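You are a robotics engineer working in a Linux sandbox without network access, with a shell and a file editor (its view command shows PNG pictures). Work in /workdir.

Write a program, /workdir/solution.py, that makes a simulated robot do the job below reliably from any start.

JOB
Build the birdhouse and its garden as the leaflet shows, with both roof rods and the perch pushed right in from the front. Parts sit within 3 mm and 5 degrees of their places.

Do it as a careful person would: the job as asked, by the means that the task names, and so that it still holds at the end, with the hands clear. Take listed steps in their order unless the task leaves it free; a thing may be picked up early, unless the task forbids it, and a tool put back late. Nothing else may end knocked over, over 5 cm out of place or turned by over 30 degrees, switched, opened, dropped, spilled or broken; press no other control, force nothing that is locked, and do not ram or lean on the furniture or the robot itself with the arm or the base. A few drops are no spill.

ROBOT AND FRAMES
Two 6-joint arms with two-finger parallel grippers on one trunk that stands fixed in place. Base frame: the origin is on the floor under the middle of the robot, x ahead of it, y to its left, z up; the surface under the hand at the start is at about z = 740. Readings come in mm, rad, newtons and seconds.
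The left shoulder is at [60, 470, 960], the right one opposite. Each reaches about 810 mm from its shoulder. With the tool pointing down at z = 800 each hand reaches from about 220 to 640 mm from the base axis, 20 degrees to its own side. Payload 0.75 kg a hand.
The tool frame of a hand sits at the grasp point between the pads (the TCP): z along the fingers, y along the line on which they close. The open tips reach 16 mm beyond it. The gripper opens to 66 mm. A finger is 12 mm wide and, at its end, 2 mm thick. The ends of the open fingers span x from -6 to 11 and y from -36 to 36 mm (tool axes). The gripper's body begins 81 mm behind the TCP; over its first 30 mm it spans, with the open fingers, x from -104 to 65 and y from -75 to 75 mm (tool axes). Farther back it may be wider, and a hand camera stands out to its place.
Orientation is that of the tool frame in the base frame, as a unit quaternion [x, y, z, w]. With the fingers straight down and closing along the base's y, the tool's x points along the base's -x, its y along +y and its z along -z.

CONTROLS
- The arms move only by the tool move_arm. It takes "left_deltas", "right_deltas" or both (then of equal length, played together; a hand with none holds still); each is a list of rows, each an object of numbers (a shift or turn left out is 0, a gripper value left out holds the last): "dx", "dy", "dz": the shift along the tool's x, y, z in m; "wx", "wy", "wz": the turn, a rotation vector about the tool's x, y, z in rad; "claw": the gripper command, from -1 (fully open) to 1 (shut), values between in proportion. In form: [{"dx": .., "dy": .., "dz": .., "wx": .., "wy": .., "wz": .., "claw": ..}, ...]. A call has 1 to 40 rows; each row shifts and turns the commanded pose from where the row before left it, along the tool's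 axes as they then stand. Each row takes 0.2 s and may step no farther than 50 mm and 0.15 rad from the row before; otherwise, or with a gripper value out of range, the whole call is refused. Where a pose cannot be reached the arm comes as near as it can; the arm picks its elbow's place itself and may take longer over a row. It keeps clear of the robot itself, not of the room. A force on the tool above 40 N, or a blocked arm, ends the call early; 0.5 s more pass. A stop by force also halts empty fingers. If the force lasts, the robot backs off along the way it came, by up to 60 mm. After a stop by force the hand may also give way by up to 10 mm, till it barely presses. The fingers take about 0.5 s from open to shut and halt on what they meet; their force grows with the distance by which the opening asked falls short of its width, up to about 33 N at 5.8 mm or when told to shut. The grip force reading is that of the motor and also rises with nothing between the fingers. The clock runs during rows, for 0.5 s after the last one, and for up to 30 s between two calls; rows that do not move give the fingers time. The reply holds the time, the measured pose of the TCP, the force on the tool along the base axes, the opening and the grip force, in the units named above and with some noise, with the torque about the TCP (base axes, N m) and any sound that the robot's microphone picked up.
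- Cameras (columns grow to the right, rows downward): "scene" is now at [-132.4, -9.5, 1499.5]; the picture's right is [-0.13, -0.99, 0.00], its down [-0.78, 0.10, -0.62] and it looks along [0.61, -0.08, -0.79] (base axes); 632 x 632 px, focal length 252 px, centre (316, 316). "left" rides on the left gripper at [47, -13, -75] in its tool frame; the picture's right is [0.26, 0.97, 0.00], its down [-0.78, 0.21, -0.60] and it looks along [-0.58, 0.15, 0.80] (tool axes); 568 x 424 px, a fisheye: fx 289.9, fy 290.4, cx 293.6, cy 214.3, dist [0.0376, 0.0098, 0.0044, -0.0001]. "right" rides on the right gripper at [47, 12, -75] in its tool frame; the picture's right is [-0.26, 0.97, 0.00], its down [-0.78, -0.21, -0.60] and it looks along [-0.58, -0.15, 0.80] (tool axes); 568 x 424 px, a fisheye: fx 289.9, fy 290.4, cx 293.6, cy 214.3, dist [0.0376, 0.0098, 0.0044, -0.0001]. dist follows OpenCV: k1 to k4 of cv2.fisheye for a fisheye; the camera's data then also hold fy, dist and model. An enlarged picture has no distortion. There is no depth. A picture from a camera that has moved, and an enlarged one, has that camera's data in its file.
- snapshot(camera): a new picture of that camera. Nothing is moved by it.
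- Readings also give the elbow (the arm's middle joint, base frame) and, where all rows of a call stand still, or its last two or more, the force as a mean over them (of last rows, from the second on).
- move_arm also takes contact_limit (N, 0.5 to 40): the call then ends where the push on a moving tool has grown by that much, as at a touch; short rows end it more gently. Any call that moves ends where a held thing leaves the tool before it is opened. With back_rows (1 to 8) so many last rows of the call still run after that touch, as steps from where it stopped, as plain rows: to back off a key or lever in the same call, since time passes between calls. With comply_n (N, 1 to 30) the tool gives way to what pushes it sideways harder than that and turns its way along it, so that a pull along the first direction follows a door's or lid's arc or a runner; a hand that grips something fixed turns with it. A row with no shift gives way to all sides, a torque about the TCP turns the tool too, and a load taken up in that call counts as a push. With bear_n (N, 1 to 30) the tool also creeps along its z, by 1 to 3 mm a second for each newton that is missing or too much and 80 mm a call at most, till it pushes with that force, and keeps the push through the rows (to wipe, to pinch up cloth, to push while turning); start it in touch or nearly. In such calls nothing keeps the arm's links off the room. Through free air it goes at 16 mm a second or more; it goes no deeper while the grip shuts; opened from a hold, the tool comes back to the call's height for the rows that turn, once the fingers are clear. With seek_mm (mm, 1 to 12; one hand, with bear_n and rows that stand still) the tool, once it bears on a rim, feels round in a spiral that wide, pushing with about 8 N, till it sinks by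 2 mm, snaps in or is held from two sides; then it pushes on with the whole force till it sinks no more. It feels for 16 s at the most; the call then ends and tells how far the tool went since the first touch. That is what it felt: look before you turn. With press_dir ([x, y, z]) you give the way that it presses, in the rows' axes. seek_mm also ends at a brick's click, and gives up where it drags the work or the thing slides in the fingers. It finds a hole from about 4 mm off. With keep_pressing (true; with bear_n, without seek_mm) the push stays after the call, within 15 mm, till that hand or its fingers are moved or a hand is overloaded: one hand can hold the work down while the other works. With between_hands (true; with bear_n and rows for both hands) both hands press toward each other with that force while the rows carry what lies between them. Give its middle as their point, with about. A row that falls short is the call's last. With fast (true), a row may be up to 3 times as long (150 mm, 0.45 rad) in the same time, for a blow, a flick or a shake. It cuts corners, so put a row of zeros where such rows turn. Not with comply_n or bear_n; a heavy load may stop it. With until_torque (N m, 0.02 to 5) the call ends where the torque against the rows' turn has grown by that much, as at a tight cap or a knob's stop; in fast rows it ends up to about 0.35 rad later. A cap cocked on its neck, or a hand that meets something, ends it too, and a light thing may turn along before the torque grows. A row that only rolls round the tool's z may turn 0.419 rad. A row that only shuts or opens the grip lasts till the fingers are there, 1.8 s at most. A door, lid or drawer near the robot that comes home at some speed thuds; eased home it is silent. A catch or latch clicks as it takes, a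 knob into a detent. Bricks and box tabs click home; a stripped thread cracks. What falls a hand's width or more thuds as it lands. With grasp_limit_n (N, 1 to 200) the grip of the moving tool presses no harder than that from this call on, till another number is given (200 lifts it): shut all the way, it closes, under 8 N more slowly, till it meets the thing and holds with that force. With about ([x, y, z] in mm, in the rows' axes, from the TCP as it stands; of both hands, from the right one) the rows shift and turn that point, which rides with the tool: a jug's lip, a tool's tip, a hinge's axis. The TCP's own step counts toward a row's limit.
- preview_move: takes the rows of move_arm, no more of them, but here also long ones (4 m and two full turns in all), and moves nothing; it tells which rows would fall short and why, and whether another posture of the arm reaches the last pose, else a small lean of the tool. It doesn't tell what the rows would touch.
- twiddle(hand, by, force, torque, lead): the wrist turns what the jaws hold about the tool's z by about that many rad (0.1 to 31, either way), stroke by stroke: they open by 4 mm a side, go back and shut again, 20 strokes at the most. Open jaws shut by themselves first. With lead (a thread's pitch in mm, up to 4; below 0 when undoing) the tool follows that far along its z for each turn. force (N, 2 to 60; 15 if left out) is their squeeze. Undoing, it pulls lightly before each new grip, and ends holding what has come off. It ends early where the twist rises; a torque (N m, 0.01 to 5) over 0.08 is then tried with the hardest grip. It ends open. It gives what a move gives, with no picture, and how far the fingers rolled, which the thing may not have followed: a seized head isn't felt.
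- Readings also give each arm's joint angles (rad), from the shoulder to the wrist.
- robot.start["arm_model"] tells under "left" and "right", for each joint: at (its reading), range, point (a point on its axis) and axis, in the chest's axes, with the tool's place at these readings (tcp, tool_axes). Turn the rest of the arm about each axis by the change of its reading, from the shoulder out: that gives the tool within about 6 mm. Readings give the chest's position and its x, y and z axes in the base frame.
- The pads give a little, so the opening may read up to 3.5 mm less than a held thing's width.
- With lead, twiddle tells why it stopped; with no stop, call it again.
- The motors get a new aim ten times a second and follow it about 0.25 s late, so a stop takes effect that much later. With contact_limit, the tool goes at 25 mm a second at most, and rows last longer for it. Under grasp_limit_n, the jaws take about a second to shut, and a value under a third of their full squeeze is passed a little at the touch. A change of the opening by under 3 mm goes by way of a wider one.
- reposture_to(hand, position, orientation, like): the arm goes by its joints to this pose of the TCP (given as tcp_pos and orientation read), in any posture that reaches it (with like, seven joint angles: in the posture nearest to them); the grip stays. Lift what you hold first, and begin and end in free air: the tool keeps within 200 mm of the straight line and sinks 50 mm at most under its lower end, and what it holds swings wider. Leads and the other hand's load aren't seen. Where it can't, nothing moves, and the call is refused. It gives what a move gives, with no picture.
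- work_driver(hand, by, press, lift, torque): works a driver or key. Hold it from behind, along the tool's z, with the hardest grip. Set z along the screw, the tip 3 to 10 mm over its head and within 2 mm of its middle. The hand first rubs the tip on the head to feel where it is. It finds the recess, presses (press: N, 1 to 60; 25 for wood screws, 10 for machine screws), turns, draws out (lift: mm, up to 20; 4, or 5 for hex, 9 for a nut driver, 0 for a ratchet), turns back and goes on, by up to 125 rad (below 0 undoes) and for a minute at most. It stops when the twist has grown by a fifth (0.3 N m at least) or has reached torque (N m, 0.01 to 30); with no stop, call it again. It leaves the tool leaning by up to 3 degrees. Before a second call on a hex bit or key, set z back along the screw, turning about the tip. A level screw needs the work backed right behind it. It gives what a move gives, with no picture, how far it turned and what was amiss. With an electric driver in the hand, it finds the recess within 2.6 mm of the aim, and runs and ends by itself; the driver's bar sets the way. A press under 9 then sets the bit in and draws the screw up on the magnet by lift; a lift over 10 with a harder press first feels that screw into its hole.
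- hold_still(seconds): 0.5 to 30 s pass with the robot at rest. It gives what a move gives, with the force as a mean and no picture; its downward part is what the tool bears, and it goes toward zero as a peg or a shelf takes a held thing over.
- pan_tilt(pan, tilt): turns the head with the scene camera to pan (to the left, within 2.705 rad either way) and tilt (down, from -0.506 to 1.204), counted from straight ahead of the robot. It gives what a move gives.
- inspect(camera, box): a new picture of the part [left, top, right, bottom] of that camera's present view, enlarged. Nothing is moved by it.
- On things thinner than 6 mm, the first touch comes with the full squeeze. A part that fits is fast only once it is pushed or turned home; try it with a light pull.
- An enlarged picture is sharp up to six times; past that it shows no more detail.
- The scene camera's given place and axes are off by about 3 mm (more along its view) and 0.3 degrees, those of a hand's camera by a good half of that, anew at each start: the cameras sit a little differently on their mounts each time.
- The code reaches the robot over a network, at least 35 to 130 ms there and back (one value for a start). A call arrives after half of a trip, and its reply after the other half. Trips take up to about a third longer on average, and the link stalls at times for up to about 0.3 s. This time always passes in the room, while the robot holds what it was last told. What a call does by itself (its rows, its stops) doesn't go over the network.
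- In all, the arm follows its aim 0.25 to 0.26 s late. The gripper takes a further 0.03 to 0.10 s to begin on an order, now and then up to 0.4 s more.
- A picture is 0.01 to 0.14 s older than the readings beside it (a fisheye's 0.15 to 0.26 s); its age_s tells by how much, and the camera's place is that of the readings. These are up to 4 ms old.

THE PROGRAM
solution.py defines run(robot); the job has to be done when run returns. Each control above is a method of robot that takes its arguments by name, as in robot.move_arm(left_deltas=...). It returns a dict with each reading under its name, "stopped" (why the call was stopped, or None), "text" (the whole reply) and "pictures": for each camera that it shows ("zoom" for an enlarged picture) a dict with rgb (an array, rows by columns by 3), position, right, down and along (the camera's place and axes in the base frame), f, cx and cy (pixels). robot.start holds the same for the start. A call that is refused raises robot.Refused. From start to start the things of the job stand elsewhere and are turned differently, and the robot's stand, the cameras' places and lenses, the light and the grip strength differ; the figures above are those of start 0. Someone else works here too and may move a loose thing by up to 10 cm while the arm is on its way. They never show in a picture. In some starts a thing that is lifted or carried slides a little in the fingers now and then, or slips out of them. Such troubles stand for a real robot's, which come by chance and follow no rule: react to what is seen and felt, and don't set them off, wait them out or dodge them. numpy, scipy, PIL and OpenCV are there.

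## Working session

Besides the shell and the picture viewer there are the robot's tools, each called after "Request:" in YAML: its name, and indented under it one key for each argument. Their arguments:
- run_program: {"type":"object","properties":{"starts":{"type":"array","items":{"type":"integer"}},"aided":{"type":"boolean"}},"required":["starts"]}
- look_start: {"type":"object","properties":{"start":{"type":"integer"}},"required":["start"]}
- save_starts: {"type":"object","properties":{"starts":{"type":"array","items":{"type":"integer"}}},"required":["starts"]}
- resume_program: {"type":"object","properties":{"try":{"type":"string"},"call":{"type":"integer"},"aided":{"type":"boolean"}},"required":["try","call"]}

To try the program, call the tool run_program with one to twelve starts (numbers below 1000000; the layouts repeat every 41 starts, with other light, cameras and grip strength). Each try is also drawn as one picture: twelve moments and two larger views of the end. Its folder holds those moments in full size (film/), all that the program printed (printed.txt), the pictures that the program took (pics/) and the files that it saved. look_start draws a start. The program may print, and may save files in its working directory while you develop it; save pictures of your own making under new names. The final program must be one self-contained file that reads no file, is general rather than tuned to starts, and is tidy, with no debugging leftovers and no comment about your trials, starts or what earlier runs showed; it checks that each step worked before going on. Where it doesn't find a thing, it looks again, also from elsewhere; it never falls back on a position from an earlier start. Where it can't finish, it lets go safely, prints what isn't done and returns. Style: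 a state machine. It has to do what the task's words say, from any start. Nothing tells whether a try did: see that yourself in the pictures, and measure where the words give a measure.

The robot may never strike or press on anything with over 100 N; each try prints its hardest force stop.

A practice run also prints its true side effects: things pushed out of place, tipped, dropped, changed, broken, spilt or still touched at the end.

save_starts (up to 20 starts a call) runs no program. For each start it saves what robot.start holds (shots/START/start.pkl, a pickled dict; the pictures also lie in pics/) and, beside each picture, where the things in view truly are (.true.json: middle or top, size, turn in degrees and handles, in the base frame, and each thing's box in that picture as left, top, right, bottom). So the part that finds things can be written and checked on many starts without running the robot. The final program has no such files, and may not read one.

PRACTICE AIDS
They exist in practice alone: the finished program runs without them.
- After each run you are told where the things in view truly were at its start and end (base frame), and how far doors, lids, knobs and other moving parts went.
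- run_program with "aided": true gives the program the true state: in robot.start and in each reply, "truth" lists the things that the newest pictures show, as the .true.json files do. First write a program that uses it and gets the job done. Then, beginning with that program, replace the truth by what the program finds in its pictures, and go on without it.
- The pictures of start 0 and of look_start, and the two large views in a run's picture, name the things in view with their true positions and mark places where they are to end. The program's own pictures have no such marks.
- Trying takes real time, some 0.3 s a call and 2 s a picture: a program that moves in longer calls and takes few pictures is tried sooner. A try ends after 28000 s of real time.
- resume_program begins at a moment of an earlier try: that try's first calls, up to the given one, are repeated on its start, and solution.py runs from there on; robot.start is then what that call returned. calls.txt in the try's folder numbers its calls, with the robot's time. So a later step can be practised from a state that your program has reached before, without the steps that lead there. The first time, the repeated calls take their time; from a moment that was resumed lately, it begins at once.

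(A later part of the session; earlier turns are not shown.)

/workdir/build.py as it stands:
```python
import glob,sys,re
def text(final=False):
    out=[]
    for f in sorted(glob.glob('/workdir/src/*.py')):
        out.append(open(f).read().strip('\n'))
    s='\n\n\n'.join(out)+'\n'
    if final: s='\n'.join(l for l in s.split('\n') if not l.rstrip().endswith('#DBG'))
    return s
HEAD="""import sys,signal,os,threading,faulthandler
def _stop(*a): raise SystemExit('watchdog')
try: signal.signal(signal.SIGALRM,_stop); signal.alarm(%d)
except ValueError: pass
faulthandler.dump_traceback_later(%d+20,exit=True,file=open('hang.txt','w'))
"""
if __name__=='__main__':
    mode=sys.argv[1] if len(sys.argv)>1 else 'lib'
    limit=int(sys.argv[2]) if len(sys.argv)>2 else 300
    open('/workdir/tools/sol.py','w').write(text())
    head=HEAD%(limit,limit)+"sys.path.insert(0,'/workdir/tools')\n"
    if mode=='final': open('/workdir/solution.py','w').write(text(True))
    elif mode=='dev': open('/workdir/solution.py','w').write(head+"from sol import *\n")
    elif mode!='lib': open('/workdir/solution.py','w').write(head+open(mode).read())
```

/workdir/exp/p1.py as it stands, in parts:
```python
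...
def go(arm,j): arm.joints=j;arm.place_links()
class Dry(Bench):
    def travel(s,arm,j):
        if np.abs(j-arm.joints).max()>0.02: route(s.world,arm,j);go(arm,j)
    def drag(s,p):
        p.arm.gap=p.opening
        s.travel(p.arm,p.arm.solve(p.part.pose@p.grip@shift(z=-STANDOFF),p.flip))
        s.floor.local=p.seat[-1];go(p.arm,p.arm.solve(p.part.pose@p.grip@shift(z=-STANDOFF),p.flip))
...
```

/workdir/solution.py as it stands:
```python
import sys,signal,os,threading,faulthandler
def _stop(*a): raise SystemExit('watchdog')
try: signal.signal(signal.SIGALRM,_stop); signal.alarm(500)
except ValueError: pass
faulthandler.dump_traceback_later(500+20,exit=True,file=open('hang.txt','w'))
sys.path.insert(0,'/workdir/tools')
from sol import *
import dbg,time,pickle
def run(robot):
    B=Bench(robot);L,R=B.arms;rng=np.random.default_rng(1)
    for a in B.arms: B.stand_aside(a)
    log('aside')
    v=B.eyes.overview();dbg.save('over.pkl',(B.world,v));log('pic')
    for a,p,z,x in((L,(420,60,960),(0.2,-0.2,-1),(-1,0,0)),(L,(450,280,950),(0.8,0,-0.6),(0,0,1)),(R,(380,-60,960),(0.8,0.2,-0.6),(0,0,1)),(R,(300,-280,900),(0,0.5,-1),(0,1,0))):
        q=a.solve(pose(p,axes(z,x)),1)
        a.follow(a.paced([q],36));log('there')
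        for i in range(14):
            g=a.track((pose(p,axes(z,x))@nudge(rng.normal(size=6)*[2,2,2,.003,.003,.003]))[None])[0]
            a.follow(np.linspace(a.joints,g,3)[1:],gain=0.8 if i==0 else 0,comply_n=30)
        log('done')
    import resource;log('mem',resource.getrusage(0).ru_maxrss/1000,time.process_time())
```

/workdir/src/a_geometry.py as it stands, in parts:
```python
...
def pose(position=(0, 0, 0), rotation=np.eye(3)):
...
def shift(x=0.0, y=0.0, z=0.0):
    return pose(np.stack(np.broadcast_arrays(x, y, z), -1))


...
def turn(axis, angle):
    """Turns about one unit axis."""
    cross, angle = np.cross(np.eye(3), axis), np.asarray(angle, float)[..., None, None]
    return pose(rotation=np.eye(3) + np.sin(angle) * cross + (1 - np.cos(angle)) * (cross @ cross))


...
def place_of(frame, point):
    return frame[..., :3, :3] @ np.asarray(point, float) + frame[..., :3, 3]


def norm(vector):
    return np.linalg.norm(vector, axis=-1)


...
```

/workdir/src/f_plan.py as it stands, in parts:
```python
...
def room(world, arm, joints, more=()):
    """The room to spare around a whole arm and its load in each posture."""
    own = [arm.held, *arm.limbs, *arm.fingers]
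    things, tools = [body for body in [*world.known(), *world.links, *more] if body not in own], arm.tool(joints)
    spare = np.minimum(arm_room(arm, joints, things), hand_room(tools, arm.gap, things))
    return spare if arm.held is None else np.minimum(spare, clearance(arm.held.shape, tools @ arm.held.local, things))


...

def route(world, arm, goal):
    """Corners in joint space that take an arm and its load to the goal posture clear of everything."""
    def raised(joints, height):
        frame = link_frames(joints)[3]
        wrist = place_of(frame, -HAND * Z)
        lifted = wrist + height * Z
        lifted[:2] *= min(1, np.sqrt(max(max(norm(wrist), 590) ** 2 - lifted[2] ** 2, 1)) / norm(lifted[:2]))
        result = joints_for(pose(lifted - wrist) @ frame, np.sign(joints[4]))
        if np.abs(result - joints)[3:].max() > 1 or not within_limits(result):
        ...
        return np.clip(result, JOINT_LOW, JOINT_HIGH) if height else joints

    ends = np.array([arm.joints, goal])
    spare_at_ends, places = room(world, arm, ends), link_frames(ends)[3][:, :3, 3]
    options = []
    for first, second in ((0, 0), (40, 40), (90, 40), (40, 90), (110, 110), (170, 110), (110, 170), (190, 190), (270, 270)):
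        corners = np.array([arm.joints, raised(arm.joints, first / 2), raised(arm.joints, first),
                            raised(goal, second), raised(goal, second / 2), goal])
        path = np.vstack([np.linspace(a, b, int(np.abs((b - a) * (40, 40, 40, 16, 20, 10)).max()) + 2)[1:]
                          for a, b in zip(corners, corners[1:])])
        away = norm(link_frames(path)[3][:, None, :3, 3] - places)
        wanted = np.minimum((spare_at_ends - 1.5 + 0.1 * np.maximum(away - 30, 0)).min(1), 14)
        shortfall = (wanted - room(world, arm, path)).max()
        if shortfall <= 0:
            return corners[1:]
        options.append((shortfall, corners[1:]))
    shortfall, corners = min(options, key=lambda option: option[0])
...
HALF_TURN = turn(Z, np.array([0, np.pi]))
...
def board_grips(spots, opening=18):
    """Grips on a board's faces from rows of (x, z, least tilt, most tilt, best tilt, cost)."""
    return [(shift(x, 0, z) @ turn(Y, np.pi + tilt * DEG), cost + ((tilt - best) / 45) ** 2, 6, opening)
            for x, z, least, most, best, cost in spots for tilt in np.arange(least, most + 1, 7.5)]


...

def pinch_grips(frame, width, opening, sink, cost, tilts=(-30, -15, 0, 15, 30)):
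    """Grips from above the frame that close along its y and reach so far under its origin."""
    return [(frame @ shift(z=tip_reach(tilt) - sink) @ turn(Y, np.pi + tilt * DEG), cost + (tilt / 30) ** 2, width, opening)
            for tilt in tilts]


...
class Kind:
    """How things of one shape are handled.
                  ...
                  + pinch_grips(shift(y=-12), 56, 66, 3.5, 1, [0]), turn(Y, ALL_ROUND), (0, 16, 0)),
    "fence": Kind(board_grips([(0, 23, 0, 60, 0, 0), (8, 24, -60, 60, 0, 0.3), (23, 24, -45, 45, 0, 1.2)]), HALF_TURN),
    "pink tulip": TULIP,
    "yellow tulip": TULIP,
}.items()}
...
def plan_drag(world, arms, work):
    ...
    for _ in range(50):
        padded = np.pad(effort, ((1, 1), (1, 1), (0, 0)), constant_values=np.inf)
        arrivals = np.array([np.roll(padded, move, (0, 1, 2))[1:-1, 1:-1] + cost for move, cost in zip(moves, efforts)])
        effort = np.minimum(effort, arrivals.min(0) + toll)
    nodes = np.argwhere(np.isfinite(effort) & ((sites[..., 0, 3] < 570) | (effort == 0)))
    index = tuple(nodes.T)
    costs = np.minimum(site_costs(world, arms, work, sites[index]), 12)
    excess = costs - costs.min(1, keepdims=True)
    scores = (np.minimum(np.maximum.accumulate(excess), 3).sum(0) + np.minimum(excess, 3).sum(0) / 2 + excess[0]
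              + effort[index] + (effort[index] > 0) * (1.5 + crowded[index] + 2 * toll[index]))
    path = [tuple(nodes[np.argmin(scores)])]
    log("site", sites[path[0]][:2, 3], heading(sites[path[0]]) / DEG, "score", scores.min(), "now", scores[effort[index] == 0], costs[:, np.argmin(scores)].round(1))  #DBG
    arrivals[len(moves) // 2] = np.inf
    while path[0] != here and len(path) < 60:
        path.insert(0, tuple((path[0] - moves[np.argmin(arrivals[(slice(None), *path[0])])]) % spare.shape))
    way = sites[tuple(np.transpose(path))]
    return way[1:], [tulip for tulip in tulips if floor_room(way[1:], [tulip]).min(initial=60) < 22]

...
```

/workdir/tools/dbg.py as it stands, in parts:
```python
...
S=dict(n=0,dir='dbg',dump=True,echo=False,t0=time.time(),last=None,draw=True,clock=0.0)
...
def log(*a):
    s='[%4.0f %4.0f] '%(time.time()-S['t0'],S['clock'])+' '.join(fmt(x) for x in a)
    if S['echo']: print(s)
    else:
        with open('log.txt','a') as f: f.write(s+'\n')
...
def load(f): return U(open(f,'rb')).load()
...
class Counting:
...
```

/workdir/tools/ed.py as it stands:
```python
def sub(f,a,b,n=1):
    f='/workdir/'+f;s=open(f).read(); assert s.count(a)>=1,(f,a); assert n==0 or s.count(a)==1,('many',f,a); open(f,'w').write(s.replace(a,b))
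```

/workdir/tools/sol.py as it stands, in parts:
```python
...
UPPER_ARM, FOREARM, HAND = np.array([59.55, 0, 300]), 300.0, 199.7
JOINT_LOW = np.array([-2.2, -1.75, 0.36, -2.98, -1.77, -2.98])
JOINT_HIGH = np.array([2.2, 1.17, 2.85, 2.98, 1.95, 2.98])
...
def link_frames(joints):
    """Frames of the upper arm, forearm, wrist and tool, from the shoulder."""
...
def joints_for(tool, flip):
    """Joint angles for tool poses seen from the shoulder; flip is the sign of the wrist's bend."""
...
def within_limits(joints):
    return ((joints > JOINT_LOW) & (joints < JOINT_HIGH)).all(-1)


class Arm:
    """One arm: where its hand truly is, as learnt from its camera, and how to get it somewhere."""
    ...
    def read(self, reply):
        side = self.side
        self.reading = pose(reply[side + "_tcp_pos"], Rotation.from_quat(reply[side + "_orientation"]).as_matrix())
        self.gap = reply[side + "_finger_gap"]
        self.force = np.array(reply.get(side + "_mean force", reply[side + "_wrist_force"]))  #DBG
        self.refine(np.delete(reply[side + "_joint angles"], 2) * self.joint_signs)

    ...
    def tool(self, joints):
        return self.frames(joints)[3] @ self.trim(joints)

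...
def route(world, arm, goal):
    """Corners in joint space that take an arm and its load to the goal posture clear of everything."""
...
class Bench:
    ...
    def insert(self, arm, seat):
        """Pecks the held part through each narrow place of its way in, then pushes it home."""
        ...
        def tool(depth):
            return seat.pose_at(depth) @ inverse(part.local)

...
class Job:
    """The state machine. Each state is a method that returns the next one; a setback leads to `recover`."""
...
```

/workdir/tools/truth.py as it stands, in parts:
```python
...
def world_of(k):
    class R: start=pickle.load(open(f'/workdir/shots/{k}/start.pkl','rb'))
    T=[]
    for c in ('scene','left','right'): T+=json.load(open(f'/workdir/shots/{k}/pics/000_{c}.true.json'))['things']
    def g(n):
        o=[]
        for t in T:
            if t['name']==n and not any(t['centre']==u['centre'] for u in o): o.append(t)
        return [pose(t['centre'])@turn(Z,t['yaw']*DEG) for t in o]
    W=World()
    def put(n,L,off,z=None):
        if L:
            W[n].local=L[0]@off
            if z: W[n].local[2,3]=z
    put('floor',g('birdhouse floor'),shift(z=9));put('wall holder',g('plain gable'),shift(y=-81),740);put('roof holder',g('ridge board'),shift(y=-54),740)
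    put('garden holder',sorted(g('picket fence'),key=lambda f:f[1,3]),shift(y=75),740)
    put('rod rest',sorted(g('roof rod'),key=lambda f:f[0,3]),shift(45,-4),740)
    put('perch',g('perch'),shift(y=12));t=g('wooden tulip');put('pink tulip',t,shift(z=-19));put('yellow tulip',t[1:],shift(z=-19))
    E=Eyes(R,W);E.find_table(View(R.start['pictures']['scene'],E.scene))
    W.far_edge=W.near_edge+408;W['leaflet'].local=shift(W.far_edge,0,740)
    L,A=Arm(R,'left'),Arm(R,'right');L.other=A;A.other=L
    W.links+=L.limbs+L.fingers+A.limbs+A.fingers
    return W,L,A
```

```bash
cd /workdir && python3 - <<'E'
import sys; sys.path.insert(0,'tools')
from ed import sub
sub('src/f_plan.py','''    "fence": Kind(board_grips([(0, 23, 0, 60, 0, 0), (8, 24, -60, 60, 0, 0.3), (23, 24, -45, 45, 0, 1.2)]), HALF_TURN),
''','''    "fence": Kind(board_grips([(0, 23, 0, 60, 0, 0), (8, 24, -60, 60, 0, 0.3), (23, 24, -45, 45, 0, 1.2)])
                  + pinch_grips(shift(z=21) @ turn(Z, np.pi / 2), 60, 66, 7, 0.7, range(0, 61, 15)), HALF_TURN),
''')
sub('src/f_plan.py','cost + (tilt / 30) ** 2','cost + (tilt / 40) ** 2')
sub('src/f_plan.py','tilts=(-30, -15, 0, 15, 30)','tilts=range(-45, 46, 15)')
sub('src/f_plan.py','''    scores = (np.minimum(np.maximum.accumulate(excess), 3).sum(0) + np.minimum(excess, 3).sum(0) / 2 + excess[0]
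''','''    scores = (np.maximum.accumulate(excess).mean(0) + excess.sum(0) + excess[0]
''')
E
python3 build.py; (timeout 500 python3 exp/p1.py 0 1 2 3 4 5 6 7 8 9 | grep -v table\ [0-9] >/tmp/a.txt) & timeout 500 python3 exp/p1.py 10 11 12 13 14 15 16 17 18 19 | grep -v table\ [0-9] > /tmp/b.txt; wait; cat /tmp/a.txt /tmp/b.txt | grep -v SETBACK
```

```text
0 (500,-69,-83): GHl0.0 DRAGr8(340,11,-98) BGl0.2 FGl0.0 LWl0.0 RWl1.9 Rr0.4 LRPr0.9 DRAGr2(360,-29,-98) RRPr1.1 RRr0.0 LRr1.0 Tr1.2 Pr0.4  !route PTl0.3  !route LFl0.8 YTl1.3  !route RFl1.9 [20s]
1 (515,57,175): GHl0.0 GHl0.0 DRAGl9(355,57,-80) BGl0.0 FGl0.0 LWl0.0 RWl1.0 Rr0.9 RRPr0.9 LRPr1.6 RRr0.0 LRr0.6 Tr1.5 Pr0.8  !route PTl0.1  !route YTl0.1  !route LFl1.8 RFl1.9 [19s]
2 (537,28,-73): GHl0.0 DRAGl8(417,48,-178) BGl0.8 FGl0.4 RWl0.3 LWl2.0 Rr0.6 LRPr1.3 DRAGl4(477,8,-133) DRAGr3(437,8,-88) RRPr1.1 RRr0.0 LRr0.4 Pr0.9  !route PTl0.4  !routepick: the left arm has no clear way
 [14s]
3 (552,-62,-90): GHl0.0 GHl0.4 DRAGr6(432,-22,-90) BGl1.2 FGl0.2 LWl2.2choose: no hand can bring the first wall to its place
 [10s]
4 (543,51,-77): DRAGl7(403,71,-77) BGl0.1 FGl0.0 LWl0.0 RWl1.9 Rr1.9 RRPr0.7 LRPr1.6 RRr0.0 LRr0.9 Tr0.9 Pr0.1  !route
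10 (556,99,-179): GHl0.0 DRAGl9(376,59,-89) BGl0.1 FGl0.0 LWl0.0 RWl1.1 Rr1.4 LRPr1.2 RRPr1.6 RRr0.0 LRr1.3 Tr1.3 Pr0.5  !route YTl0.1  !route PTl0.4  !routepick: the left arm has no clear way
 [17s]
11 (541,-31,-87): DRAGr6(461,29,3) BGl0.0 FGl0.5 LWl0.3 RWl2.1 Rr2.1 RRPr1.0 DRAGr2(501,9,-27) DRAGl5(501,29,-102) LRPr1.8 RRr0.0 LRr1.2 Pr1.2  !route PTl0.1  !route YTl0.1  !route LFl0.8 RFl1.3 [15s]
12 (410,39,162): DRAGl8(350,59,-78) BGl0.0 FGl0.0 LWl0.0 RWl0.9 Rr0.8 RRPr0.8 LRPr2.1 RRr0.0 LRr0.6 Pr3.0  !route PTl0.1  !routepick: the left arm has no clear way
 [10s]
13 (455,62,-99): DRAGl5(355,42,-84) BGl0.0 FGl0.0 LWl0.0 RWl1.3 Rr0.8 RRPr1.1 LRPr1.1 RRr0.0 LRr0.7 Tr3.3 Pr0.6  !route PTl0.1 YTl0.1  !route LFl1.6 RFl1.9 [13s]
14 (526,0,-90): GHl0.0 DRAGl6(406,80,-75) BGl0.1 FGl0.0 LWl0.0 RWl1.7 Rr1.9 LRPr0.7 RRPr1.8 RRr0.0 LRr1.0 Pr2.2 PTl0.1  !route YTl0.1  !route LFl1.3 RFl1.3 [12s]
15 (463,-68,-99): DRAGr8(323,-28,-9) BGl0.0 FGl0.2 LWl0.1 RWl0.8 Rr0.0 RRPr0.9 LRPr2.4 RRr0.0 LRr0.4 Pr1.1  !route LFl2.5 DRAGr1(343,-48,-9)choose: no hand can bring the first fence to its place
 [12s]
16 (434,88,-90): DRAGl4(354,68,-75) BGl0.0 FGl0.0 LWl0.0 RWl0.8 Rr1.0 RRPr0.3 LRPr1.6 RRr0.0 LRr0.6 Tr1.4 Pr0.6  !route PTl0.1  !routepick: the left arm has no clear way
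 [10s]
17 (537,74,-104): GHl0.0 DRAGl7(417,134,-44) BGl0.0 FGl0.0 LWl0.0 RWl0.8 Rr2.3 RRPr0.3 LRPr1.5 RRr0.0 LRr0.1 Pr2.5 PTl0.1  !route YTl0.5  !route LFl1.3  !route RFl1.9 [13s]
18 (503,-35,-92): GHl0.0 GHl0.0 DRAGr6(383,25,-92) BGl0.3 FGl0.0 LWl0.2 RWl3.6 Rr0.9 LRPr1.2 RRPr2.3 RRr0.0 LRr1.3 Pr1.9  !route YTl0.1  !route  !route PTl0.4  !routepick: the left arm has no clear way
 [15s]
19 (461,-27,-104): DRAGr6(341,33,-89) BGl0.1 FGl0.0 LWl0.0 RWl1.2 Rr0.7 LRPr1.0 RRPr1.3 RRr0.0 LRr1.1 Pr1.7 PTl0.1  !route  !route YTl0.1  !route LFl1.3 RFl1.9 [9s]Traceback (most recent call last):
  File "/workdir/exp/p1.py", line 48, in <module>
    print(k,'(%d,%d,%d):'%(*b.floor.pose[:2,3],heading(b.floor.pose)/DEG),end='');j.run(j.choose);print(' [%.0fs]'%(time.time()-t),flush=True)
                                                                                  ~~~~~^^^^^^^^^^
  File "/workdir/tools/sol.py", line 1965, in run
    state = state()
  File "/workdir/tools/sol.py", line 2055, in seek
    view = self.eyes.view(arm.camera, [target], 250)
  File "/workdir/tools/sol.py", line 1634, in view
    reply = self.robot.inspect(camera=camera.name, box=camera.box(points, margin))
            ^^^^^^^^^^^^^^^^^^
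AttributeError: type object 'R' has no attribute 'inspect'
```

```bash
cd /workdir && python3 - <<'E'
import sys; sys.path.insert(0,'tools')
from ed import sub
sub('tools/truth.py',"""    L,A=Arm(""","""    if not W['yellow tulip'].known: W['yellow tulip'].local=shift(W.near_edge+60,200,748)
    L,A=Arm(""")
sub('exp/p1.py',"""        if np.abs(j-arm.joints).max()>0.02: route(s.world,arm,j);go(arm,j)
""","""        if np.abs(j-arm.joints).max()>0.02:
            if V=='2': print('   travel',arm.side,arm.joints,j,arm.hand.pose[:3,3].round(),arm.tool(j)[:3,3].round(),arm.gap)
            route(s.world,arm,j);go(arm,j)
""")
E
V=2 timeout 300 python3 exp/p1.py 16 | tail -22
```

```text
first rod -> right rod right cost 0.0 pad [ -0. -10.   3.] z [-0.1   0.7  -0.71] xz 0.7 flip 1
   travel right [ 1.29  0.48  1.89 -2.27  0.44  0.39] [0.28 0.34 2.37 1.29 0.82 0.59] [278.  55. 894.] [ 310. -253.  808.] 23
   travel right [0.4  0.38 2.35 1.4  0.77 0.6 ] [ 1.67  0.69  1.43 -0.87  1.51 -1.71] [ 305. -218.  801.] [170. -21. 880.] 14
second rod -> left rod right cost 0.6 pad [ -0. -10.   3.] z [-0.12  0.86 -0.5 ] xz -0.9 flip 1
   travel right [ 1.47  0.81  1.09 -0.94  1.5  -1.99] [ 0.15  0.57  2.19  1.37  1.08 -2.71] [271.  28. 909.] [ 355. -252.  801.] 23
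   travel right [ 0.28  0.57  2.18  1.48  1.04 -2.69] [ 1.73  0.76  1.35 -1.12  1.31  1.85] [ 349. -209.  804.] [152.  60. 885.] 14
[   9    0] site [354.  68.] -75.00 score 1.59 now [1.59] [2.3 1.3 1.3 0.1 0.1]
perch -> table right cost 1.4 pad [1. 9. 4.] z [-0.28  0.22 -0.93] xz -0.2 flip 1
   travel right [ 1.54  0.8   1.17 -1.15  1.21  1.65] [ 0.65  0.68  1.39  0.38  1.19 -1.19] [250.  90. 909.] [ 399. -122.  826.] 17
   travel right [ 0.69  0.7   1.42  0.4   1.13 -1.18] [ 0.78  0.53  1.88  0.01  1.1  -2.33] [ 385. -111.  807.] [ 294. -236.  779.] 8
perch -> perch right cost 0.6 pad [  1. -32.   5.] z [-0.5  -0.22 -0.84] xz -0.5 flip 1
   travel right [ 0.78  0.5   1.8   0.01  1.21 -2.33] [ 0.62  0.75  1.42  0.11  1.54 -2.48] [ 307. -224.  807.] [ 363. -225.  803.] 22
   travel right [ 0.64  0.71  1.57  0.12  1.44 -2.48] [ 1.35  0.72  1.39 -0.62  0.87  1.46] [ 338. -236.  789.] [264.  44. 817.] 13
[  12    0]   route short by 5.87 [15. 15.]
pink tulip -> pink tulip left cost 0.1 pad [ 0.  0. 37.] z [ 0.45 -0.23 -0.87] xz -0.5 flip 1
   travel right [ 1.34  0.66  1.34 -0.57  0.95  1.37] [ 0.55 -0.17  2.21  0.89  0.79 -1.37] [272.  46. 861.] [ 309. -188.  987.] 19
   travel left [-0.01 -0.31  2.34 -0.85  1.17  1.74] [-0.52  0.68  1.4   0.05  0.54 -0.09] [310. 329. 987.] [579. 176. 839.] 36
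   travel left [-0.52  0.78  1.25  0.05  0.58 -0.08] [-1.21  0.32  2.07  0.83  0.58 -1.62] [602. 165. 824.] [281. 111. 832.] 22
[  13    0]   route short by 11.00 [8.59 5.74]
pick: the left arm has no clear way
[  13    0] SETBACK pick the left arm has no clear way
 [12s]
```

```bash
cd /workdir && python3 - <<'E'
import sys; sys.path.insert(0,'tools')
from ed import sub
s=open('src/f_plan.py').read()
a=s.index('def route(');b=s.index('        path = np.vstack([np.linspace(a, b, int(')
s=s[:a]+'''def displaced(joints, offset):
    """The posture with the hand shifted by about this offset."""
    frame = link_frames(joints)[3]
    wrist = place_of(frame, -HAND * Z)
    moved = wrist + offset
    moved[:2] *= min(1, np.sqrt(max(max(norm(wrist), 590) ** 2 - moved[2] ** 2, 1)) / norm(moved[:2]))
    result = joints_for(pose(moved - wrist) @ frame, np.sign(joints[4]))
    if np.abs(result - joints)[3:].max() > 1 or not within_limits(result):
        result[3:] = joints[3:]
    return np.clip(result, JOINT_LOW, JOINT_HIGH) if offset.any() else joints


def way_up(world, arm, joints):
    """The steep direction in which the hand leaves a posture with the most room."""
    ways = [Z] + [Z + lean * turn(Z, angle)[:3, 0] for lean in (0.4, 1) for angle in np.arange(8) * np.pi / 4]
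    postures = np.array([displaced(joints, way * height) for way in ways for height in (15, 35, 60, 90)])
    return ways[np.argmax(np.minimum(room(world, arm, postures), 13).reshape(len(ways), -1).sum(1))]


def route(world, arm, goal):
    """Corners in joint space that take an arm and its load to the goal posture clear of everything."""
    ends = np.array([arm.joints, goal])
    spare_at_ends, places = room(world, arm, ends), link_frames(ends)[3][:, :3, 3]
    leave, arrive = way_up(world, arm, arm.joints), way_up(world, arm, goal)
    options = []
    for first, second in ((0, 0), (40, 40), (90, 40), (40, 90), (110, 110), (170, 110), (110, 170), (190, 190), (270, 270)):
        corners = np.array([arm.joints, displaced(arm.joints, leave * first / 2), displaced(arm.joints, leave * first),
                            displaced(goal, arrive * second), displaced(goal, arrive * second / 2), goal])
'''+s[b:]
open('src/f_plan.py','w').write(s)
E
cat > tools/dry.sh <<'E'
cd /workdir; python3 build.py
(timeout 550 python3 exp/p1.py 0 1 2 3 4 5 6 7 8 9 2>&1| grep -v 'table [0-9]' >/tmp/a.txt) & timeout 550 python3 exp/p1.py 10 11 12 13 14 15 16 17 18 19 2>&1| grep -v 'table [0-9]' > /tmp/b.txt; wait; cat /tmp/a.txt /tmp/b.txt | grep -v SETBACK
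E
bash tools/dry.sh
```

```text
0 (500,-69,-83): GHl0.0 DRAGr8(340,11,-98) BGl0.2 FGl0.0 LWl0.0 RWl1.9 Rr0.4 LRPr0.9 DRAGr2(360,-29,-98) RRPr1.1 RRr0.0 LRr1.0 Tr1.2 Pr0.4 PTl0.3 LFl0.8 YTl1.3 RFl1.9 [21s]
1 (515,57,175): GHl0.0 GHl0.0 DRAGl9(355,57,-80) BGl0.0 FGl0.0 LWl0.0 RWl1.0 Rr0.9 RRPr0.9 LRPr1.6 RRr0.0 LRr0.6 Tr1.5 Pr0.8  !route PTl0.1 YTl0.1 LFl1.8 RFl1.9 [21s]
2 (537,28,-73): GHl0.0 DRAGl8(417,48,-178) BGl0.8 FGl0.4 RWl0.3 LWl2.0 Rr0.6 LRPr1.3 DRAGl4(477,8,-133) DRAGr3(437,8,-88) RRPr1.1 RRr0.0 LRr0.4 Pr0.9 PTl0.4 YTl0.4 LFl0.8 RFl1.3 [18s]
3 (552,-62,-90): GHl0.0 GHl0.4 DRAGr6(432,-22,-90) BGl1.2 FGl0.2 LWl2.2choose: no hand can bring the first wall to its place
 [11s]
4 (543,51,-77): DRAGl7(403,71,-77) BGl0.1 FGl0.0 LWl0.0 RWl1.9 Rr1.9 RRPr0.7 LRPr1.6 RRr0.0 LRr0.9 Tr0.9 Pr0.1 PTl0.1 YTl0.2 LFl1.3 RFl1.3 [16s]
5 (547,-16,-110): GHl0.0 GHl0.0 DRAGr8(387,44,-80) BGl0.1 FGl0.1 LWl0.1 RWl3.2 Rr0.9 RRPr0.8 LRPr2.5 RRr0.0 LRr0.6 Pr1.1 PTl0.1 YTl0.4 RFl1.3 LFl1.4 [22s]
6 (457,7,-91): DRAGl6(337,7,-91) BGl0.1 FGl0.0 LWl0.0 RWl2.8 Rr0.3 LRPr0.8 RRPr1.4 RRr0.0 LRr0.6 Tr1.2 Pr0.4 PTl0.1 YTl0.4 LFl1.2 RFl1.9 [17s]
7 (456,54,83): DRAGl14(436,74,-82) BGl0.2 FGl0.1 LWl0.1 RWl3.1 DRAGr4(436,-6,-96) Rr1.3 RRPr1.3 LRPr1.8 RRr0.0 LRr1.3 Pr2.1 PTl0.1 YTl0.2 LFl0.8 RFl1.3 [15s]
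8 (365,-10,12): DRAGl6(345,50,-78) BGl0.0 FGl0.0 LWl0.0 RWl1.1 Rr0.7 RRPr0.7 LRPr1.2 RRr0.0 LRr0.6 Tr1.2 Pr0.4 YTl0.3 PTl1.9 LFl1.9 RFl1.9 [16s]
9 (468,115,-99): DRAGl5(368,95,-39) BGl0.0 FGl0.0 LWl0.0 RWl0.4 Rr0.9 RRPr0.5 LRPr1.7 LRr0.0 RRr0.0 Pr2.7 PTl0.1 YTl0.8 LFl1.7 DRAGr3(368,115,-84) RFl1.9 [15s]
10 (556,99,-179): GHl0.0 DRAGl9(376,59,-89) BGl0.1 FGl0.0 LWl0.0 RWl1.1 Rr1.4 LRPr1.2 RRPr1.6 RRr0.0 LRr1.3 Tr1.3 Pr0.5 YTl0.1 PTl0.4 LFl0.9 RFl1.9 [19s]
11 (541,-31,-87): DRAGr6(461,29,3) BGl0.0 FGl0.5 LWl0.3 RWl2.1 Rr2.1 RRPr1.0 DRAGr2(501,9,-27) DRAGl5(501,29,-102) LRPr1.8 RRr0.0 LRr1.2 Pr1.2 PTl0.1 YTl0.1 LFl0.8 RFl1.3 [16s]
12 (410,39,162): DRAGl8(350,59,-78) BGl0.0 FGl0.0 LWl0.0 RWl0.9 Rr0.8 RRPr0.8 LRPr2.1 RRr0.0 LRr0.6 Pr3.0 PTl0.1 YTl0.1 LFl1.9 RFl1.9 [14s]
13 (455,62,-99): DRAGl5(355,42,-84) BGl0.0 FGl0.0 LWl0.0 RWl1.3 Rr0.8 RRPr1.1 LRPr1.1 RRr0.0 LRr0.7 Tr3.3 Pr0.6 PTl0.1 YTl0.1 LFl1.6 RFl1.9 [16s]
14 (526,0,-90): GHl0.0 DRAGl6(406,80,-75) BGl0.1 FGl0.0 LWl0.0 RWl1.7 Rr1.9 LRPr0.7 RRPr1.8 RRr0.0 LRr1.0 Pr2.2 PTl0.1 YTl0.1 LFl1.3 RFl1.3 [15s]
15 (463,-68,-99): DRAGr8(323,-28,-9) BGl0.0 FGl0.2 LWl0.1 RWl0.8 Rr0.0 RRPr0.9 LRPr2.4 RRr0.0 LRr0.4 Pr1.1 LFl2.5 DRAGr1(343,-48,-9)choose: no hand can bring the first fence to its place
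 [15s]
16 (434,88,-90): DRAGl4(354,68,-75) BGl0.0 FGl0.0 LWl0.0 RWl0.8 Rr1.0 RRPr0.3 LRPr1.6 RRr0.0 LRr0.6 Tr1.4 Pr0.6 PTl0.1 YTl0.1 LFl1.9 RFl1.9 [15s]
17 (537,74,-104): GHl0.0 DRAGl7(417,134,-44) BGl0.0 FGl0.0 LWl0.0 RWl0.8 Rr2.3 RRPr0.3 LRPr1.5 RRr0.0 LRr0.1 Pr2.5 PTl0.1 YTl0.5 LFl1.3 RFl1.9 [15s]
18 (503,-35,-92): GHl0.0 GHl0.0 DRAGr6(383,25,-92) BGl0.3 FGl0.0 LWl0.2 RWl3.6 Rr0.9 LRPr1.2 RRPr2.3 RRr0.0 LRr1.3 Pr1.9 YTl0.1 PTl0.4 LFl0.8 RFl1.9 [19s]
19 (461,-27,-104): DRAGr6(341,33,-89) BGl0.1 FGl0.0 LWl0.0 RWl1.2 Rr0.7 LRPr1.0 RRPr1.3 RRr0.0 LRr1.1 Pr1.7 PTl0.1 YTl0.1 LFl1.3 RFl1.9 [12s]
```

```bash
cd /workdir && cat > exp/dev.py <<'E'
import os; os.environ['OPENBLAS_NUM_THREADS']='1'
import sol,dbg,traceback,cv2
cv2.setNumThreads(1)
said=[]
sol.print=lambda *a: said.append(' '.join(map(str,a)))
RESUME=None
STOP=None
def hook(job,state):
    if STOP and state=='choose' and all(s.done for s in job.seats if STOP in s.name): raise SystemExit('stop')
def run(robot):
    r=dbg.Counting(robot);dbg.S['hook']=hook;job=None
    try:
        if RESUME:
            job=dbg.load(RESUME);_,n,state=os.path.basename(RESUME)[:-4].split('_',2);r.calls=int(n)
            job.run(getattr(job,state))
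        else:
            job=sol.Job(r);job.run(job.survey)
    except BaseException as e:
        dbg.log('CRASH',traceback.format_exc());print('CRASH',repr(e))
    print('done',sum(s.done for s in job.seats),'setbacks',len(said),said[-1:] )
E
python3 build.py exp/dev.py 1500
```

```text
(no output)
```

Request:
run_program:
  starts: [6,14,19,1]

```text
start 6: the program ran to its end; ended at 673 s after 529 calls; force stops 0; side effects: none; picture: runs/018_start6/film.png
truly, at the start (base frame, mm): birdhouse floor middle [457.0, 7.0, 749.0], turned -91.0 degrees; plain gable middle [501.0, 414.0, 818.0], turned -1.0 degrees; entrance gable middle [500.0, 357.0, 818.0], turned -1.0 degrees; side wall middle [498.0, 306.0, 796.0], turned -1.0 degrees; roof panel middle [528.0, -186.0, 787.0], turned 178.0 degrees; side wall middle [497.0, 252.0, 796.0], turned -1.0 degrees; roof panel middle [531.0, -240.0, 787.0], turned 178.0 degrees; ridge board middle [525.0, -133.0, 771.0], turned 3.0 degrees; picket fence middle [294.0, 184.0, 770.0], turned 5.0 degrees; wooden tulip middle [485.0, 151.0, 767.0], turned -179.0 degrees; picket fence middle [299.0, 135.0, 770.0], turned 5.0 degrees; wooden tulip middle [324.0, 384.0, 767.0], turned 61.0 degrees; roof rod middle [344.0, -187.0, 765.0], turned 9.0 degrees; roof rod middle [299.0, -194.0, 765.0], turned 9.0 degrees; perch middle [388.0, -181.0, 765.0], turned 9.0 degrees; garden holder middle [292.0, 209.0, 747.0], turned -85.0 degrees
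truly, at the end (base frame, mm): birdhouse floor middle [348.0, 9.0, 749.0], turned -89.0 degrees; plain gable middle [426.0, 10.0, 821.0], turned 91.0 degrees; entrance gable middle [329.0, 8.0, 821.0], turned -89.0 degrees; side wall middle [378.0, 61.0, 799.0], turned -179.0 degrees; roof panel middle [379.0, -29.0, 868.0], turned -89.0 degrees; side wall middle [379.0, -43.0, 799.0], turned 1.0 degrees; roof panel middle [378.0, 47.0, 868.0], turned 91.0 degrees; ridge board middle [378.0, 9.0, 892.0], turned 1.0 degrees; picket fence middle [294.0, 184.0, 770.0], turned 5.0 degrees; wooden tulip middle [485.0, 151.0, 767.0], turned -179.0 degrees; picket fence middle [299.0, 135.0, 770.0], turned 5.0 degrees; wooden tulip middle [324.0, 384.0, 767.0], turned 61.0 degrees; roof rod middle [368.0, -33.0, 873.0], turned -89.0 degrees; roof rod middle [367.0, 51.0, 873.0], turned -89.0 degrees; perch middle [389.0, -181.0, 765.0], turned 8.0 degrees
done 9 setbacks 12 ['Not done: perch, left fence, right fence, pink tulip, yellow tulip.']

start 14: the program ran to its end; ended at 181 s after 116 calls; force stops 0; side effects: bird back is still touched; picture: runs/018_start14/film.png
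truly, at the start (base frame, mm): birdhouse floor middle [526.0, 0.0, 749.0], turned -90.0 degrees; plain gable middle [589.0, 379.0, 818.0], turned -9.0 degrees; entrance gable middle [580.0, 323.0, 818.0], turned -9.0 degrees; side wall middle [571.0, 272.0, 796.0], turned -9.0 degrees; roof panel middle [574.0, -197.0, 787.0], turned -172.0 degrees; side wall middle [562.0, 219.0, 796.0], turned -9.0 degrees; roof panel middle [586.0, -249.0, 787.0], turned -172.0 degrees; ridge board middle [562.0, -144.0, 771.0], turned 13.0 degrees; picket fence middle [396.0, 278.0, 770.0], turned -2.0 degrees; wooden tulip middle [322.0, 152.0, 767.0], turned -26.0 degrees; picket fence middle [395.0, 228.0, 770.0], turned -2.0 degrees; wooden tulip middle [457.0, 462.0, 767.0], turned 44.0 degrees; roof rod middle [367.0, -186.0, 765.0], turned -3.0 degrees; roof rod middle [322.0, -184.0, 765.0], turned -3.0 degrees; perch middle [412.0, -189.0, 765.0], turned -3.0 degrees; rod rest middle [366.0, -190.0, 754.0], turned -3.0 degrees
truly, at the end (base frame, mm): birdhouse floor middle [407.0, 77.0, 749.0], turned -76.0 degrees; plain gable middle [588.0, 379.0, 844.0], turned -9.0 degrees; entrance gable middle [580.0, 323.0, 818.0], turned -9.0 degrees; side wall middle [571.0, 272.0, 796.0], turned -9.0 degrees; roof panel middle [574.0, -197.0, 787.0], turned -172.0 degrees; side wall middle [562.0, 219.0, 796.0], turned -9.0 degrees; roof panel middle [586.0, -249.0, 787.0], turned -172.0 degrees; ridge board middle [562.0, -144.0, 771.0], turned 13.0 degrees; picket fence middle [396.0, 278.0, 770.0], turned -2.0 degrees; wooden tulip middle [398.0, 328.0, 774.0], turned 88.0 degrees; picket fence middle [394.0, 228.0, 770.0], turned -2.0 degrees; wooden tulip middle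 [457.0, 462.0, 767.0], turned 44.0 degrees; roof rod middle [367.0, -186.0, 765.0], turned -3.0 degrees; roof rod middle [322.0, -184.0, 765.0], turned -3.0 degrees; perch middle [412.0, -189.0, 765.0], turned -3.0 degrees; wall holder middle [576.0, 299.0, 747.0], turned -99.0 degrees
CRASH Refused('row 18 steps farther than a row can; nothing moved')
done 0 setbacks 1 ['arrange: the fingers are held up short of the floor']

start 19: the program ran to its end; ended at 131 s after 76 calls; force stops 0; side effects: bird back is still touched; picture: runs/018_start19/film.png
truly, at the start (base frame, mm): birdhouse floor middle [461.0, -27.0, 749.0], turned -104.0 degrees; plain gable middle [520.0, 325.0, 818.0], turned -5.0 degrees; entrance gable middle [515.0, 268.0, 818.0], turned -5.0 degrees; side wall middle [511.0, 217.0, 796.0], turned -5.0 degrees; roof panel middle [527.0, -252.0, 787.0], turned -176.0 degrees; side wall middle [506.0, 164.0, 796.0], turned -5.0 degrees; roof panel middle [536.0, -306.0, 787.0], turned -176.0 degrees; ridge board middle [519.0, -199.0, 771.0], turned 9.0 degrees; picket fence middle [375.0, 215.0, 770.0], turned 1.0 degrees; wooden tulip middle [264.0, 160.0, 767.0], turned -159.0 degrees; picket fence middle [376.0, 165.0, 770.0], turned 1.0 degrees; wooden tulip middle [678.0, 327.0, 767.0], turned 54.0 degrees; roof rod middle [338.0, -238.0, 765.0], turned 2.0 degrees; roof rod middle [293.0, -239.0, 765.0], turned 2.0 degrees; perch middle [370.0, -188.0, 756.0], turned -8.0 degrees; roof holder middle [527.0, -252.0, 749.0], turned -81.0 degrees
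truly, at the end (base frame, mm): birdhouse floor middle [347.0, 31.0, 749.0], turned -90.0 degrees; plain gable middle [520.0, 325.0, 845.0], turned -5.0 degrees; entrance gable middle [515.0, 268.0, 818.0], turned -5.0 degrees; side wall middle [511.0, 217.0, 796.0], turned -5.0 degrees; roof panel middle [527.0, -252.0, 787.0], turned -176.0 degrees; side wall middle [506.0, 164.0, 796.0], turned -5.0 degrees; roof panel middle [536.0, -306.0, 787.0], turned -176.0 degrees; ridge board middle [519.0, -199.0, 771.0], turned 9.0 degrees; picket fence middle [375.0, 215.0, 770.0], turned 1.0 degrees; wooden tulip middle [264.0, 160.0, 767.0], turned -159.0 degrees; picket fence middle [376.0, 165.0, 770.0], turned 1.0 degrees; wooden tulip middle [678.0, 327.0, 767.0], turned 54.0 degrees; roof rod middle [338.0, -238.0, 765.0], turned 2.0 degrees; roof rod middle [293.0, -239.0, 765.0], turned 2.0 degrees; perch middle [370.0, -188.0, 756.0], turned -8.0 degrees; wall holder middle [513.0, 244.0, 747.0], turned -95.0 degrees
CRASH Refused('row 20 steps farther than a row can; nothing moved')
done 0 setbacks 0 []

start 1: the program ran to its end; ended at 233 s after 142 calls; force stops 0; side effects: bird back is still touched; picture: runs/018_start1/film.png
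truly, at the start (base frame, mm): birdhouse floor middle [515.0, 57.0, 749.0], turned 175.0 degrees; plain gable middle [509.0, 396.0, 818.0], turned 1.0 degrees; entrance gable middle [510.0, 339.0, 818.0], turned 1.0 degrees; side wall middle [512.0, 288.0, 796.0], turned 1.0 degrees; roof panel middle [524.0, -171.0, 787.0], turned 174.0 degrees; side wall middle [513.0, 234.0, 796.0], turned 1.0 degrees; roof panel middle [523.0, -225.0, 787.0], turned 174.0 degrees; ridge board middle [525.0, -117.0, 771.0], turned -1.0 degrees; picket fence middle [370.0, 296.0, 770.0], turned -3.0 degrees; wooden tulip middle [331.0, -17.0, 767.0], turned 163.0 degrees; picket fence middle [368.0, 246.0, 770.0], turned -3.0 degrees; wooden tulip middle [320.0, 127.0, 767.0], turned -107.0 degrees; roof rod middle [322.0, -171.0, 765.0], turned 3.0 degrees; roof rod middle [277.0, -173.0, 765.0], turned 3.0 degrees; perch middle [367.0, -170.0, 765.0], turned 3.0 degrees; rod rest middle [321.0, -175.0, 754.0], turned 3.0 degrees
truly, at the end (base frame, mm): birdhouse floor middle [357.0, 81.0, 749.0], turned -66.0 degrees; plain gable middle [510.0, 396.0, 846.0], turned 1.0 degrees; entrance gable middle [510.0, 339.0, 818.0], turned 1.0 degrees; side wall middle [512.0, 288.0, 796.0], turned 1.0 degrees; roof panel middle [524.0, -171.0, 787.0], turned 174.0 degrees; side wall middle [513.0, 234.0, 796.0], turned 1.0 degrees; roof panel middle [523.0, -225.0, 787.0], turned 174.0 degrees; ridge board middle [525.0, -117.0, 771.0], turned -1.0 degrees; picket fence middle [370.0, 296.0, 770.0], turned -3.0 degrees; wooden tulip middle [373.0, 345.0, 774.0], turned -62.0 degrees; picket fence middle [368.0, 246.0, 770.0], turned -3.0 degrees; wooden tulip middle [376.0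, 396.0, 774.0], turned 107.0 degrees; roof rod middle [322.0, -171.0, 765.0], turned 3.0 degrees; roof rod middle [277.0, -173.0, 765.0], turned 3.0 degrees; perch middle [367.0, -170.0, 765.0], turned 3.0 degrees; wall holder middle [511.0, 315.0, 747.0], turned -89.0 degrees
CRASH Refused('row 18 steps farther than a row can; nothing moved')
done 0 setbacks 0 []
```

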